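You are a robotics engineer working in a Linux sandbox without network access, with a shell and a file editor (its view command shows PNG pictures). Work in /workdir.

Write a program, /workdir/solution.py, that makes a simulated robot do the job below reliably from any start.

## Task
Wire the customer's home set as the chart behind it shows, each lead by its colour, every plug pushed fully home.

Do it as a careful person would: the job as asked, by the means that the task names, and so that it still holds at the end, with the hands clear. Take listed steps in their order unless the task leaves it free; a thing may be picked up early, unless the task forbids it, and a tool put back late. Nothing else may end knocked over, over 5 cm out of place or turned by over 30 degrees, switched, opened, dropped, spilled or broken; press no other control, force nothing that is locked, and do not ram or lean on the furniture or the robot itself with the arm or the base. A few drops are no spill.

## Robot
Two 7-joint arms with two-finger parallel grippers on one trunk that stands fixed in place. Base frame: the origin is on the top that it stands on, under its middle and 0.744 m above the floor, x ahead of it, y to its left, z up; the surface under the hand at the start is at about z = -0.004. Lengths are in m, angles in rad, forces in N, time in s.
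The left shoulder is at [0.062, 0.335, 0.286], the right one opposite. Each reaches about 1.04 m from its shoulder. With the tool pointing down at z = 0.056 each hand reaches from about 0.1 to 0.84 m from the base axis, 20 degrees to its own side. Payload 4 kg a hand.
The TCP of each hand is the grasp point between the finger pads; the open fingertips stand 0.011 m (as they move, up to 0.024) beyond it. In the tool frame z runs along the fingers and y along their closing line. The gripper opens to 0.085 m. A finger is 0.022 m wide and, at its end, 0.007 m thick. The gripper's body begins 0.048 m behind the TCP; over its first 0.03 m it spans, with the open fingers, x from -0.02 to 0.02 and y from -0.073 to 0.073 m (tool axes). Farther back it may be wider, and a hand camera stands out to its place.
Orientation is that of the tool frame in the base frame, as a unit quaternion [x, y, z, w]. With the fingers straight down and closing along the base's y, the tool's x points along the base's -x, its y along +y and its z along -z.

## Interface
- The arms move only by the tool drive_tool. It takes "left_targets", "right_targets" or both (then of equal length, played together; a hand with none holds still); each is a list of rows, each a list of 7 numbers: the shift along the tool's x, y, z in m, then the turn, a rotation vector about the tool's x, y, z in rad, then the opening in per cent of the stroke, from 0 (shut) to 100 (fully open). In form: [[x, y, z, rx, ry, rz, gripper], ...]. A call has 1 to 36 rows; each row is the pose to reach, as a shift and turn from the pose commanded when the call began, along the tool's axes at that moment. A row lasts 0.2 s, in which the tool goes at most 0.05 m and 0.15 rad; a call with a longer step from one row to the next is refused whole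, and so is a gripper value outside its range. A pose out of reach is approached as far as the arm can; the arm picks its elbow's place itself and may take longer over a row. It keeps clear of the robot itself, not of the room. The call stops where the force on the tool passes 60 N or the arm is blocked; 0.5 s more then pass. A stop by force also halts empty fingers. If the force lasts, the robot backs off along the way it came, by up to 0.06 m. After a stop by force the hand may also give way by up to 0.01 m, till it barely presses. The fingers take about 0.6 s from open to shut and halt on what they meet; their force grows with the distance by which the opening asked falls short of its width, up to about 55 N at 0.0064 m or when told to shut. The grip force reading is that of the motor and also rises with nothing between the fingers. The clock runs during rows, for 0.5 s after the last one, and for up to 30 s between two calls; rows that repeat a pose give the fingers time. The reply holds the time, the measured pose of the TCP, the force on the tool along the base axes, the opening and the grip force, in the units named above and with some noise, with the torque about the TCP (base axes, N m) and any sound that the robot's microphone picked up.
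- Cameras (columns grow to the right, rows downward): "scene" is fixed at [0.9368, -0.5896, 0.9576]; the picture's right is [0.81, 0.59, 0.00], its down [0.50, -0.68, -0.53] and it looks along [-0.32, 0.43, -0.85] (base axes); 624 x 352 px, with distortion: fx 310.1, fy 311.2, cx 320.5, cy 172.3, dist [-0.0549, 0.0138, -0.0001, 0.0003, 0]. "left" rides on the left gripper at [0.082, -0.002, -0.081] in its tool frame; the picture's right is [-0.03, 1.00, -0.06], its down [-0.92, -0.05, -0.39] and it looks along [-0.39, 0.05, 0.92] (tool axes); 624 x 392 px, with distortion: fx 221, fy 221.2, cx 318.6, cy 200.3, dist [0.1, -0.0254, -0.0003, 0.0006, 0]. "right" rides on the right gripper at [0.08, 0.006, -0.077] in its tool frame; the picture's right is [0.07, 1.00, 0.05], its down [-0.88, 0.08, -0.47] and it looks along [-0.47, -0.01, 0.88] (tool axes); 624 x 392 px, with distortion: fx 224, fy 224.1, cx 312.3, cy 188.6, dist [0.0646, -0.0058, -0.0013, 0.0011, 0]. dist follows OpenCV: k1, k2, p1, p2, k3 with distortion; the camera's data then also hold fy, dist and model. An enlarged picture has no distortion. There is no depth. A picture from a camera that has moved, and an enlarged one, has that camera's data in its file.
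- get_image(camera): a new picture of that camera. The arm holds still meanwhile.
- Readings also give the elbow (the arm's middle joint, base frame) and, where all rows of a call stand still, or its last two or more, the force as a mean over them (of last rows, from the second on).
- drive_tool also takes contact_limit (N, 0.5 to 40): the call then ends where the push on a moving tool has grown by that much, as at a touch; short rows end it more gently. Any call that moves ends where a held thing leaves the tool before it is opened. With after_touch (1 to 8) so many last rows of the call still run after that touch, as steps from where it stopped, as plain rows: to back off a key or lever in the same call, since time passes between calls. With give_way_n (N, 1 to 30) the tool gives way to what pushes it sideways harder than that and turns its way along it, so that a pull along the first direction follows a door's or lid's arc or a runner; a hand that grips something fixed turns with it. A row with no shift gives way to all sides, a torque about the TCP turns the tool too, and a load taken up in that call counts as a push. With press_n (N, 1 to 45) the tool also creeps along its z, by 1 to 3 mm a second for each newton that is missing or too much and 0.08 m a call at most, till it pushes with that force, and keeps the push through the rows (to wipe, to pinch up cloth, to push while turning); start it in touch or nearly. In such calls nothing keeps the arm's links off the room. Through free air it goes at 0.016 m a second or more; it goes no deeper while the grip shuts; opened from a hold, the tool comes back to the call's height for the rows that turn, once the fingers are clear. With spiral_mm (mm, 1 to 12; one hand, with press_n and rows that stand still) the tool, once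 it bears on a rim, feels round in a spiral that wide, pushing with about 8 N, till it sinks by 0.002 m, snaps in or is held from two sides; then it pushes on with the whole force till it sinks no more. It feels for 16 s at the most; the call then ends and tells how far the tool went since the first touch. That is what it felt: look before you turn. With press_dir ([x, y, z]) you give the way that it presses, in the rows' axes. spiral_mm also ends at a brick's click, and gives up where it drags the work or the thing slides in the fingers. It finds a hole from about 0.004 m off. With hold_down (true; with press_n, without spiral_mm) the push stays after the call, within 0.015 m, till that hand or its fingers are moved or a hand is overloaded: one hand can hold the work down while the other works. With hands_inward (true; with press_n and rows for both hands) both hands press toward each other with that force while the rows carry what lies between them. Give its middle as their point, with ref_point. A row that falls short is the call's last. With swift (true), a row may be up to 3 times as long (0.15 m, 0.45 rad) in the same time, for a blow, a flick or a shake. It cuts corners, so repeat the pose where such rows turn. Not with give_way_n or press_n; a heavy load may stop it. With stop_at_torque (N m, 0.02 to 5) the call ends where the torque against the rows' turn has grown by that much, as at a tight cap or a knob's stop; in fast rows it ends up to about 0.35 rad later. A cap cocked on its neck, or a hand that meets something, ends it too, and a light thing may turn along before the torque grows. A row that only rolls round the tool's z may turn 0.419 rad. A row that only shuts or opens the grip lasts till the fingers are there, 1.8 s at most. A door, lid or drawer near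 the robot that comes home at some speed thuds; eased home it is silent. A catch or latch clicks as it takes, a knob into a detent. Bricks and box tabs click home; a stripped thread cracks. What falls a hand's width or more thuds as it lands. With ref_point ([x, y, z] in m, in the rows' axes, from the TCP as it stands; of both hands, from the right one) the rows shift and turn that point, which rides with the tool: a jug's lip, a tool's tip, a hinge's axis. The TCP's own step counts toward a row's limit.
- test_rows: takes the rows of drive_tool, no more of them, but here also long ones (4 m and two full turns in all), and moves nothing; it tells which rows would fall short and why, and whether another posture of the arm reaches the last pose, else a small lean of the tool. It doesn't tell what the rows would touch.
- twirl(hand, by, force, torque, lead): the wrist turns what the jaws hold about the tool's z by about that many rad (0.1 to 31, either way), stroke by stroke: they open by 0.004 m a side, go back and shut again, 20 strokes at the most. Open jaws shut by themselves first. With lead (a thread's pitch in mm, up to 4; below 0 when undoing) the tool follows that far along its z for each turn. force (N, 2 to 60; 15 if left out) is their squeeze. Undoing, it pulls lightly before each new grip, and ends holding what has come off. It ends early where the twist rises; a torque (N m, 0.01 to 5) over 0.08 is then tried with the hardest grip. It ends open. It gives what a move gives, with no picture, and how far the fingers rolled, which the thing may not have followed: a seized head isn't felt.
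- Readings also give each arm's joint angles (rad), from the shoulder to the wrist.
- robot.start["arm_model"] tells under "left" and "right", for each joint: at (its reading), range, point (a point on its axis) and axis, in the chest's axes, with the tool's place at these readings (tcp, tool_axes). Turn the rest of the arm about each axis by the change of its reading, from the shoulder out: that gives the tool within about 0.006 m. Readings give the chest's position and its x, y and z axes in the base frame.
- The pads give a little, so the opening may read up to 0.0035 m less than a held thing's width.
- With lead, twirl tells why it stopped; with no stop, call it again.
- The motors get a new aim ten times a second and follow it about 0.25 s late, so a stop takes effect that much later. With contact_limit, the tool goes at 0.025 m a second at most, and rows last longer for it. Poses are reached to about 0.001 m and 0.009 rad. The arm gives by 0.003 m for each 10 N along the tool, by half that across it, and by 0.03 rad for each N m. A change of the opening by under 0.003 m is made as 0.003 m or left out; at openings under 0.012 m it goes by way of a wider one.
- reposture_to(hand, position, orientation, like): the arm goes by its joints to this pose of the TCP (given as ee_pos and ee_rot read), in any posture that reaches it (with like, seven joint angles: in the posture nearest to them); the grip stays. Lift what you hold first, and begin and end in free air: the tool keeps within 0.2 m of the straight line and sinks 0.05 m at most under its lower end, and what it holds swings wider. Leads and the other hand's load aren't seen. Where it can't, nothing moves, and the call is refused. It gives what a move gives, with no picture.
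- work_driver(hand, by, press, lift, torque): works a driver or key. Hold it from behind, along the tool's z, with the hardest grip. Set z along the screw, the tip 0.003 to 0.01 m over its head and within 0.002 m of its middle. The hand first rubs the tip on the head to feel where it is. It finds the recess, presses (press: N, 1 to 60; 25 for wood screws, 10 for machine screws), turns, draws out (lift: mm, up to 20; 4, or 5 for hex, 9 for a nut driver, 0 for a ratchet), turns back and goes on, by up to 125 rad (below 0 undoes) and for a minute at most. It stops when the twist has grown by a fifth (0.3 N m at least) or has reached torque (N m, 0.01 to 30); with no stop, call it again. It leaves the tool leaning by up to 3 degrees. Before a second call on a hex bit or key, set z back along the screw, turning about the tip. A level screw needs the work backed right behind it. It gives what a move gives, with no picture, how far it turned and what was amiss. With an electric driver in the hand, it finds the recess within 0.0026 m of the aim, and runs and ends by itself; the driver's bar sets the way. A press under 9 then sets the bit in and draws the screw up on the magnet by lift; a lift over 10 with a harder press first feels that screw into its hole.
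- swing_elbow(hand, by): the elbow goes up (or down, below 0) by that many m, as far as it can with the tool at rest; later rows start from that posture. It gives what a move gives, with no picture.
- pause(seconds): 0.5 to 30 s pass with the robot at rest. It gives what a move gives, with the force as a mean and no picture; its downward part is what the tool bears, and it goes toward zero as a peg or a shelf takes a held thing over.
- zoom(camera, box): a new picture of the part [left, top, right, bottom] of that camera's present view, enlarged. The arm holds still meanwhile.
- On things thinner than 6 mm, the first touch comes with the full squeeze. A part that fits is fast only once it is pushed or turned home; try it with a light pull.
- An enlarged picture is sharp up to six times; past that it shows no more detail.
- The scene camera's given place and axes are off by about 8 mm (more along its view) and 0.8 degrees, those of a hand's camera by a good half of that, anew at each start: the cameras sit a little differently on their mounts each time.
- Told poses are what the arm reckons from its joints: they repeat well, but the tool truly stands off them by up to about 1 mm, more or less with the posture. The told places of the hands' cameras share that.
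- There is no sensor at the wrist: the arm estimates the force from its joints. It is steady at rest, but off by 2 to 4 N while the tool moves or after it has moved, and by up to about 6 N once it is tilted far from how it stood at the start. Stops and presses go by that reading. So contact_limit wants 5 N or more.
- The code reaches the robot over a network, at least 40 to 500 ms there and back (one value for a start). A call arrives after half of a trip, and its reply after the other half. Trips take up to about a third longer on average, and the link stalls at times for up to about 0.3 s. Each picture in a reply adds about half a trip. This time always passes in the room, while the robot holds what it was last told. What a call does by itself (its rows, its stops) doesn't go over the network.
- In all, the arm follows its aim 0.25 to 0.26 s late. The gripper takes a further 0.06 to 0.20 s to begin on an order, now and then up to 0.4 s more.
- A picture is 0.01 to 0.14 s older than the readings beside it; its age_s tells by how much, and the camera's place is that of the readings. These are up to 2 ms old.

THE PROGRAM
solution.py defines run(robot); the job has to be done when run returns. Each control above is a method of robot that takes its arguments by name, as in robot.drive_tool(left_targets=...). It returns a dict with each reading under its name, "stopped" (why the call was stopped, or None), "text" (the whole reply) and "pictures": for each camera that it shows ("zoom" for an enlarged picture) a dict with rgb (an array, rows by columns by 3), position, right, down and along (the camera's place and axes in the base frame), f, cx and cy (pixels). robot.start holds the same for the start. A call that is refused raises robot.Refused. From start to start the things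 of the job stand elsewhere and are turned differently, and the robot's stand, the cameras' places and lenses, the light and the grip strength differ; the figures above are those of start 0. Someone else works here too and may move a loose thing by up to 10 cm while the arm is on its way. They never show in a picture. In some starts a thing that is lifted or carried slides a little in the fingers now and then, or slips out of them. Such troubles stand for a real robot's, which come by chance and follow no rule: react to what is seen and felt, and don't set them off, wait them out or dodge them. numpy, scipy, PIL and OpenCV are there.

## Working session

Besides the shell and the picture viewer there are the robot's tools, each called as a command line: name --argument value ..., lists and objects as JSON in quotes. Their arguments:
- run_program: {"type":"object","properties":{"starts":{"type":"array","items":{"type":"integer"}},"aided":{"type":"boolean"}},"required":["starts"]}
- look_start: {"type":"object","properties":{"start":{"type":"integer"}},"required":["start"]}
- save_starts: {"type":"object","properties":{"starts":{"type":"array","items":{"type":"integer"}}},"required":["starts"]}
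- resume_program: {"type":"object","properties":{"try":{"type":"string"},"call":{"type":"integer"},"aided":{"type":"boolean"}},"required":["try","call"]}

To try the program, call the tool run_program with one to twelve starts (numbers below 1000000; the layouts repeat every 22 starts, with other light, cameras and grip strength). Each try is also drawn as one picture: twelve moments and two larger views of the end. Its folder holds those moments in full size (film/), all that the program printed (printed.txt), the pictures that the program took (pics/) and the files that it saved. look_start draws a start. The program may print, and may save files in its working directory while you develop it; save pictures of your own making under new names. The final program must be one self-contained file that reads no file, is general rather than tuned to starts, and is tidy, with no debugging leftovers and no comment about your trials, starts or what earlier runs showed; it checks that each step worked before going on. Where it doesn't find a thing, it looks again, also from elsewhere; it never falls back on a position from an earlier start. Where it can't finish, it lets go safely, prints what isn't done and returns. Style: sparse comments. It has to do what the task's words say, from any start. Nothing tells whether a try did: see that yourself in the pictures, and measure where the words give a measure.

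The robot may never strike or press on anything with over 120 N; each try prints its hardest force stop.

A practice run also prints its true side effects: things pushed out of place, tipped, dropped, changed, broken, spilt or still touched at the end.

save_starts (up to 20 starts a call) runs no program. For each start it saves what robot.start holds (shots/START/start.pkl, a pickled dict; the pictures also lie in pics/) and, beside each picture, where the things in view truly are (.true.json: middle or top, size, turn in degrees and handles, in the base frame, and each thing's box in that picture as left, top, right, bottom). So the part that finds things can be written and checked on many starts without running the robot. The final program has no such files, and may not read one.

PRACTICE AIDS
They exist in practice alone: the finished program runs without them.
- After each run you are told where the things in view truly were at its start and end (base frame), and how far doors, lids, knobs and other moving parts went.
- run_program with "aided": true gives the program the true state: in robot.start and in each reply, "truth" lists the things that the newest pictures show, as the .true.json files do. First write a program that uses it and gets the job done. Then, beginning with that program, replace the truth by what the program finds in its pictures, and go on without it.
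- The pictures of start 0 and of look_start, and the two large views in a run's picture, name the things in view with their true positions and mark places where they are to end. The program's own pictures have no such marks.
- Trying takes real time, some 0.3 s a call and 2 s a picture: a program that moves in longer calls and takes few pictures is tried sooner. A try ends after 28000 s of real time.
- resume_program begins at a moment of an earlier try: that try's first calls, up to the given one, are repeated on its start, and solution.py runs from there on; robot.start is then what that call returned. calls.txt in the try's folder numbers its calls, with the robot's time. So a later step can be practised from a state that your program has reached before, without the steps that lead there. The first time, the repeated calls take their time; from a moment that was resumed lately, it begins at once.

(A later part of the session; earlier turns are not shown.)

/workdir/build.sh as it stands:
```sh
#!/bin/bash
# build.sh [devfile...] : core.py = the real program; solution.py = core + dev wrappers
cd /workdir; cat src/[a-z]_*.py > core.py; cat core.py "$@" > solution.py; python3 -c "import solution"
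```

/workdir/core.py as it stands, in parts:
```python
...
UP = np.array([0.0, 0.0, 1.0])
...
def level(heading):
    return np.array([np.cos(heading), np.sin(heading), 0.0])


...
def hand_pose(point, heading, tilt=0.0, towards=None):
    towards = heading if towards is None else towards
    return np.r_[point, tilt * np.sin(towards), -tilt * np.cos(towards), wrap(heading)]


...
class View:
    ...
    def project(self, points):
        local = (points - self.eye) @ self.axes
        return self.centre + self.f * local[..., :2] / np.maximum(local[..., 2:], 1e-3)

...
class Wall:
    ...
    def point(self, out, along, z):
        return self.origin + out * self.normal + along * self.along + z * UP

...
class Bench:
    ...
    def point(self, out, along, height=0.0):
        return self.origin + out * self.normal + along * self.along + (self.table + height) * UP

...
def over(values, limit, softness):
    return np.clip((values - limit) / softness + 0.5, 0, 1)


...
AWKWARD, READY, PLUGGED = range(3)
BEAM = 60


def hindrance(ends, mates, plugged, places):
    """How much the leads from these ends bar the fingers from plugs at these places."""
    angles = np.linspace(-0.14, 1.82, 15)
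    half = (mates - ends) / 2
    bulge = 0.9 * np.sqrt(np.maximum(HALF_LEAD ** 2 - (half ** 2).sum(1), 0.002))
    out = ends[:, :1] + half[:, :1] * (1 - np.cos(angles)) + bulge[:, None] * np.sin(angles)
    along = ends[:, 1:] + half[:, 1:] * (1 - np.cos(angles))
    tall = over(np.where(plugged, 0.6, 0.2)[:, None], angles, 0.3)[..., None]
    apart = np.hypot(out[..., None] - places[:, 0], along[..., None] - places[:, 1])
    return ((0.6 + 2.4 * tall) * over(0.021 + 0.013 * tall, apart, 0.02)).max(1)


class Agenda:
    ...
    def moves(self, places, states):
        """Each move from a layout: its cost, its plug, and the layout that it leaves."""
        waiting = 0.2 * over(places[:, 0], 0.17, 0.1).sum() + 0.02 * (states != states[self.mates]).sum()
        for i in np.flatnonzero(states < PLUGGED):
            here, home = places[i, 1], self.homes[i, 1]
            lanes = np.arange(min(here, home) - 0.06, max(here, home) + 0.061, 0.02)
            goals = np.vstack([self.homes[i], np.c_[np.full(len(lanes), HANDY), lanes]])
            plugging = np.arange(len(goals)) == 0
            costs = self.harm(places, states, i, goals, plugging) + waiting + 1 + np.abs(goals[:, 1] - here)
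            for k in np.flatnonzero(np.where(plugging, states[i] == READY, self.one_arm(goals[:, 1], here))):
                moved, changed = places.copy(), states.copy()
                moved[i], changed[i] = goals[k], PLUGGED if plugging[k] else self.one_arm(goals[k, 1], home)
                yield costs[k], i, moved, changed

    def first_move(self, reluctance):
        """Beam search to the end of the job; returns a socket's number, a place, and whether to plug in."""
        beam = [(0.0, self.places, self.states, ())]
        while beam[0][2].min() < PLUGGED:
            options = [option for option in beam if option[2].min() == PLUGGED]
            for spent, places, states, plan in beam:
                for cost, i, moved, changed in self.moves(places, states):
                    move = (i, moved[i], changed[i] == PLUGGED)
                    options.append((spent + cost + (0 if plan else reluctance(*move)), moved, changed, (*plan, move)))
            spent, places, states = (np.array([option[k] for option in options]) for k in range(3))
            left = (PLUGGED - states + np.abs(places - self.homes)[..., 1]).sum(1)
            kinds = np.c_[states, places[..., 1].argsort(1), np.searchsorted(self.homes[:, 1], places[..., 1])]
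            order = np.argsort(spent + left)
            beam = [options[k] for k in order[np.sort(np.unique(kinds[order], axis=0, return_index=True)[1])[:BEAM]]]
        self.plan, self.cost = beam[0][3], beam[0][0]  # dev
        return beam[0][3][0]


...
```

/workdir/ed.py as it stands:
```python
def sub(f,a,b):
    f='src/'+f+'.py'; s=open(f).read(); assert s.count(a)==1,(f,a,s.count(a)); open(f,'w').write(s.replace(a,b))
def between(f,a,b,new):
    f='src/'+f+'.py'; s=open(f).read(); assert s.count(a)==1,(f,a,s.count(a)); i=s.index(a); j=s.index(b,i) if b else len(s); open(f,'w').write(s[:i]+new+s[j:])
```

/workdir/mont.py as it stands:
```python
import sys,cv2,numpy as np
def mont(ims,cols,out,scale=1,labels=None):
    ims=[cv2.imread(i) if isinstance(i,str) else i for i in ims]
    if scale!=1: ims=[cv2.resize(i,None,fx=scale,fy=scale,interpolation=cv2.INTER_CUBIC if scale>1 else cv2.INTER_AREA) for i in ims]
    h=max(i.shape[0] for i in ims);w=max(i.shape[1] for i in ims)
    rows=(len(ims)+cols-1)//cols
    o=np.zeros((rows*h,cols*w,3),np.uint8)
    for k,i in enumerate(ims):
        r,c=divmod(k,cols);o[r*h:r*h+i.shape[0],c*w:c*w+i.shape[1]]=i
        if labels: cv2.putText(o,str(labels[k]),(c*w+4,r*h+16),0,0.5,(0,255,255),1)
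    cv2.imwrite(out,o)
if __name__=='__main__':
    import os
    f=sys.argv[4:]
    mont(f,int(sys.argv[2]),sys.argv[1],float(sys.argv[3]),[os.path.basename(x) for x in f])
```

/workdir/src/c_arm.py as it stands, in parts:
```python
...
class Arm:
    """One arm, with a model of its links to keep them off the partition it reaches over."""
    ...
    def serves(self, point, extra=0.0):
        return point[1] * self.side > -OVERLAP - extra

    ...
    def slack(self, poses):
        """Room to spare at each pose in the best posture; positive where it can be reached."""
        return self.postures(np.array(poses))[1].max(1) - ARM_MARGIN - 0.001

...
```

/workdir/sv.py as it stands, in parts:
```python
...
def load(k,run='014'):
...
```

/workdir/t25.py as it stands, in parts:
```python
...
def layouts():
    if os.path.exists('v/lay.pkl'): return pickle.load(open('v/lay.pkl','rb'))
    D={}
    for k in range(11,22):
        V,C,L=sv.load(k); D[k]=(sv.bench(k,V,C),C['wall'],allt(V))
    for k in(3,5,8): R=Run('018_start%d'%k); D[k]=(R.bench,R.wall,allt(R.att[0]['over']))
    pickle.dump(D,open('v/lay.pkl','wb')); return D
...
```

```bash
cd /workdir && python3 - <<'E'
from ed import *
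sub('h_plan','over(0.021 + 0.013 * tall, apart, 0.02)','over(0.018 + 0.01 * tall, apart, 0.024)')
sub('h_plan',' + waiting + 1 + np.abs(goals[:, 1] - here)',' + waiting + 1')
sub('h_plan','left = (PLUGGED - states + np.abs(places - self.homes)[..., 1]).sum(1)','left = (HW[0] * (PLUGGED - states) + HW[1] * np.abs(places - self.homes)[..., 1]).sum(1)')
sub('h_plan','BEAM = 60\n','BEAM = 60\nHW = (1.3, 4)\n')
E
./build.sh devlog.py; sed -i 's/for core.BEAM in map(int,sys.argv\[1\].split(.,.)):/for core.BEAM,*core.HW in eval(sys.argv[1]):/' t25.py; python3 t25.py "[(60,1,2),(60,1.3,4),(60,1,6),(60,1.5,8),(60,2,3),(300,1.2,5)]" v
```

```text
11 mid566 awk 3 19.0/16/2s 19.0/16/2s 19.1/16/2s 19.2/16/2s 19.0/16/2s 18.8/16/9s
    0:8,8 1:11,0 2:9,19 3:2,8 4:7,42 5:3,45 6:11,54 7:6,27 8:4,26 9:15,59 10:8,68 11:8,74
    1>4 9>58 11 10 2 0 8 6>53 3 1 7>37 4 5 7 9 6
12 mid657 awk 4 23.7/18/3s 24.0/16/2s 23.5/18/2s 24.0/16/2s 24.0/16/2s 24.0/16/12s
    0:11,19 1:2,-9 2:15,22 3:3,2 4:9,37 5:9,42 6:15,56 7:3,22 8:4,27 9:8,62 10:8,68 11:8,75
    6>51 4>33 0>10 2>17 9 6 8 4 5 7 10 11 2 3 0 1
13 mid671 awk 5 22.3/18/2s 22.4/18/2s 22.5/18/2s 22.2/17/2s 22.3/18/2s 21.7/18/10s
    0:16,16 1:2,0 2:14,21 3:9,12 4:4,40 5:2,45 6:5,52 7:10,31 8:10,34 9:4,57 10:8,68 11:8,74
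    0>8 2>17 4 8>48 7>41 5 3>12 10 11 7 9 6 8 0>4 1 3 2 0
14 mid417 awk 1 19.6/17/2s 19.2/16/2s 19.2/16/2s 19.2/16/2s 19.2/16/2s 19.1/16/9s
    0:7,17 1:11,0 2:2,23 3:9,1 4:2,41 5:9,48 6:2,55 7:7,27 8:4,31 9:5,57 10:8,68 11:8,75
    3>11 1>7 11 10 5>45 0 2 8 4>23 5 7 4 6 9 3 1
15 mid631 awk 4 25.8/22/3s 25.9/20/3s 25.3/20/3s 24.3/17/2s 26.8/18/2s 23.4/18/11s
    0:8,17 1:4,-2 2:14,21 3:5,6 4:6,41 5:17,48 6:10,57 7:4,23 8:5,29 9:13,61 10:8,68 11:8,75
    8 4>31 5>36 7 4 5 0>2 2>15 6>55 9>60 6 9 3 1 2 0 10 11
16 mid466 awk 5 21.7/17/2s 21.2/17/2s 21.3/17/2s 21.6/17/2s 21.2/17/2s 21.2/17/10s
    0:15,16 1:2,-3 2:7,17 3:2,5 4:4,37 5:11,47 6:17,55 7:13,30 8:6,28 9:10,63 10:8,68 11:8,75
    0>10 5>40 8 6>55 9>60 7>46 4 5 6 9 7 2 0 10 11 3 1
17 mid497 awk 6 24.7/19/3s 24.2/18/2s 24.4/19/2s 24.4/19/2s 24.2/18/2s 24.3/18/12s
    0:3,14 1:8,-4 2:9,24 3:13,2 4:13,39 5:13,49 6:4,48 7:18,30 8:16,35 9:5,54 10:8,68 11:8,74
    8>43 7>32 3>8 2>19 0 2 4>27 9 6 8 7 5>32 3 1 5 4 11 10
18 mid451 awk 3 23.6/17/2s 22.3/16/2s 22.4/16/2s 22.9/15/2s 22.7/15/2s 22.1/16/9s
    0:18,17 1:8,10 2:18,23 3:8,16 4:6,36 5:6,40 6:4,62 7:9,21 8:4,26 9:11,63 10:8,68 11:8,75
    0>6 8 6>53 9>58 4 5 7 3 2>17 2 0 1 9 6 10 11
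19 mid528 awk 6 21.8/18/2s 21.9/18/2s 22.0/18/2s 22.5/18/2s 21.8/18/2s 21.8/18/11s
    0:11,10 1:7,-4 2:13,23 3:8,7 4:12,44 5:10,49 6:5,60 7:13,33 8:10,39 9:2,61 10:8,68 11:8,75
    2>17 0>12 4>29 8>45 7>39 5>34 4 5 8 7 2 0 3 1 6 9 10 11
20 mid456 awk 2 23.2/18/2s 22.5/15/2s 23.5/17/2s 22.3/15/2s 23.3/14/2s 22.1/16/10s
    0:21,16 1:2,-3 2:22,21 3:3,6 4:6,42 5:8,48 6:6,56 7:7,21 8:4,27 9:8,62 10:8,68 11:8,75
    0>12 2>17 2 0 8>37 4 5 7>29 8 7 6 9 3 1 10 11
21 mid628 awk 4 19.3/16/2s 19.3/16/2s 19.3/16/2s 19.6/16/2s 19.3/16/2s 19.3/16/9s
    0:21,11 1:2,4 2:7,21 3:7,5 4:13,34 5:17,42 6:3,58 7:5,38 8:5,43 9:12,63 10:8,68 11:8,75
    0>10 4>25 5>30 9>62 8 7 2 0 6 9 11 10 3 1 4 5
3 mid531 awk 5 22.5/17/2s 22.4/17/2s 22.2/17/2s 21.7/17/2s 22.6/17/2s 22.0/17/10s
    0:7,15 1:2,0 2:10,18 3:7,3 4:9,42 5:4,50 6:9,57 7:2,29 8:13,34 9:11,62 10:8,68 11:8,75
    4>39 8>44 3 1 0 4 5 2>15 2 6>51 9>58 9 6 8 7 11 10
5 mid428 awk 4 25.8/18/3s 25.5/18/2s 25.0/17/2s 24.7/17/2s 25.7/17/2s 24.1/17/12s
    0:15,19 1:8,-1 2:16,35 3:8,1 4:7,47 5:9,50 6:15,55 7:4,24 8:9,35 9:8,62 10:8,68 11:8,74
    6>55 7>30 2>25 3 1 0>13 2 0 4 5>39 8 7 5 9 6 11 10
8 mid542 awk 2 20.0/16/2s 20.0/16/2s 18.8/15/2s 19.1/14/1s 20.9/14/2s 18.8/15/8s
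    0:5,11 1:11,2 2:8,18 3:5,7 4:2,43 5:2,51 6:11,52 7:4,30 8:3,38 9:8,57 10:8,68 11:8,75
    2 3 1>6 0 1 9 4 5>34 8 7 5 6>37 6 10 11
```

```bash
cd /workdir && python3 - <<'E'
from t25 import *
for k,(b,w,T) in layouts().items():
    arms=[Arm(None,n,{}) for n in('left','right')]
    for a in arms: a.wall=w
    row=[]
    for al in(0,0.15,0.3,0.45,0.6,0.75):
        r=[]
        for tilt in(0.25,0.65,0.9):
            best=0
            for a in arms:
                outs=np.arange(0.04,0.33,0.01); P=[b.point(o,al,0.002) for o in outs]
                if not a.serves(P[0]): continue
                az=[np.arctan2(*(p-a.shoulder)[1::-1]) for p in P]
                s=a.slack([hand_pose(p-0.024*(np.sin(tilt)*level(z)-np.cos(tilt)*UP),z,tilt) for p,z in zip(P,az)])
                best=max([best,*outs[s>0]])
            r.append('%d'%round(best*100))
        row.append('/'.join(r))
    print(k,'wall %.2f'%np.linalg.norm(w.origin),*row)
E
python3 rv.py 018_start21 018_start15 | grep -E "green|red" | cut -c1-150 | head -40
```

```text
11 wall 0.37 13/16/0 13/17/0 12/17/0 10/16/0 9/13/0 11/19/0
12 wall 0.39 13/18/10 14/19/0 14/20/0 12/19/0 8/15/0 9/15/0
13 wall 0.40 12/17/7 14/18/0 13/19/0 12/18/0 7/14/0 5/0/0
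14 wall 0.36 13/21/18 14/21/19 13/20/19 10/17/0 13/20/14 14/20/0
15 wall 0.39 13/18/10 14/20/0 14/20/8 12/19/14 7/15/0 10/17/0
16 wall 0.37 12/20/18 13/21/19 13/21/19 9/15/0 12/19/16 14/21/15
17 wall 0.35 12/19/17 14/21/19 14/21/19 11/19/0 11/18/0 14/19/0
18 wall 0.37 15/21/0 15/21/16 13/20/17 9/16/0 13/21/20 14/22/20
19 wall 0.37 14/17/0 14/18/0 13/18/0 10/17/0 10/19/0 12/20/20
20 wall 0.32 14/19/8 15/21/0 14/20/15 11/18/15 12/17/0 13/17/0
21 wall 0.38 13/18/0 14/18/0 14/19/0 12/18/0 7/14/0 10/18/0
3 wall 0.35 14/18/0 15/19/0 14/19/0 11/18/13 12/20/0 14/21/19
5 wall 0.31 14/18/0 14/19/0 13/19/10 11/17/12 13/19/0 14/18/0
8 wall 0.34 13/19/16 14/21/15 14/21/17 12/20/17 11/18/15 14/20/14
== 018_start21 L21 cpu [125] t [1564.1] whi10:22 bla3:16 blu8:16 red4:22 yel6:22 ND green  1. 
0 n88 r red(179,426|19) s0.9>5 i1.0 z7 st14(103,294|3) c1.8 t0.55 w14.8
1 n120 r green(211,115|77) s0.7>0 i0.8 z6 !! the fingers cannot get at it
3 n167 r red(131,346|-13) s0.9>5 i0.9 z6 st14(43,328|-2) c1.8 t0.35 w14.8
9 n341 r green(76,216|21) s0.9>2 i0.8 z6 SQ c0.0 t0.08 w14.8 P 6.3/12 4.6/17 4.5/24 4.0/27 3.6/27 3.3/28 seat0.7[3.7,0.2]
14 n496 r green(208,110|94) s0.8>0 i0.8 z6 !! the fingers cannot get at it
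18 n620 r red(42,326|-14) s1.0>5 i1.0 z6 SQ c0.1 t0.00 w14.8 P 5.9/10 4.2/14 4.0/22 1.7/25 -0.6/26* -0.6/24* seat0.9[0.4,0.2] LEANT
23 n793 r green(209,110|94) s0.8>0 i0.8 z5 !! the fingers cannot get at it
24 n808 r green(208,109|94) s0.8>0 i0.8 z5 !! the fingers cannot get at it
25 n824 r green(209,110|94) s0.8>0 i0.8 z5 !! the fingers cannot get at it
26 n840 r green(209,110|94) s0.8>0 i0.7 z6 !! the fingers cannot get at it
27 n856 r green(209,110|94) s0.7>0 i0.7 z6 !! the fingers cannot get at it
28 n872 r green(209,110|94) s0.7>0 i0.8 z6 !! the fingers cannot get at it
29 n888 r green(209,110|94) s0.7>0 i0.7 z5 !! the fingers cannot get at it
== 018_start15 L15 cpu [182] t [1819.3] gre2:16 yel6:22 ND green  1. ND black  2. ND black  4. ND red  6. ND white  11. 
1 n122 r red(177,474|-75) s0.9>5 i0.9 z6 !! the fingers cannot get at it
2 n138 r green(143,214|-32) s0.9>2 i0.9 z6 st14(83,129|-6) c1.9 t0.45 w14.4
7 n293 r green(31,130|31) s0.9>0! i0.9 z8 st14(41,18|26) c1.5 t0.00 w14.4
11 n424 r red(63,414|-61) s1.0>4 i1.0 z6 st14(83,278|-12) c1.7 t0.15 w14.4
13 n476 r red(182,489|-59) s0.9>5! i0.9 z6 st14(123,419|-11) c2.8 t0.68 w14.1 !! the right arm was stopped: stopped in row 1 (right hand): th
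14 n510 r red(183,505|-51) s0.9>5 i0.9 z6 st14(123,418|-10) c3.4 t0.69 !! the right arm has no room there
26 n892 r red(95,295|14) s1.0>4 i1.0 z6 SQ c0.5 t0.15 w14.8 P 6.5/7 5.7/16 4.4/20 3.5/26 2.9/27 2.5/28 seat1.0[3.1,0.4]
28 n951 r green(40,51|51) s0.9>0! i0.9 z7 st14(103,52|10) c2.7 t0.20 w0.0 !! the fingers closed to 0.0000 m
```

```bash
cd /workdir && python3 - <<'E'
from t25 import *
ims=[]
for k,(b,w,T) in layouts().items():
    if k not in(11,12,14,17,18,20,3,5): continue
    V=[v for v in (sv.load(k)[0] if k>10 else Run('018_start%d'%k).views[:14]) if v.arm=='right' and v.hand[2]>0.4]
    v=V[4]; im=v.rgb[...,::-1].copy()
    for al,z,c in((-0.2,0,(0,0,255)),(-0.2,0.15,(255,0,0)),(-0.15,0,(0,255,0)),(0,0,(0,255,255))):
        p=np.int32(v.project(np.array([b.point(o,al,z) for o in np.arange(-0.2,0.31,0.05)])))
        for q in p: cv2.circle(im,tuple(q),2,c,-1)
    cv2.putText(im,str(k),(5,20),0,0.7,(0,255,255)); ims.append(im)
mont(ims,3,'v/a.png',0.9)
E
```

```text
(no output)
```

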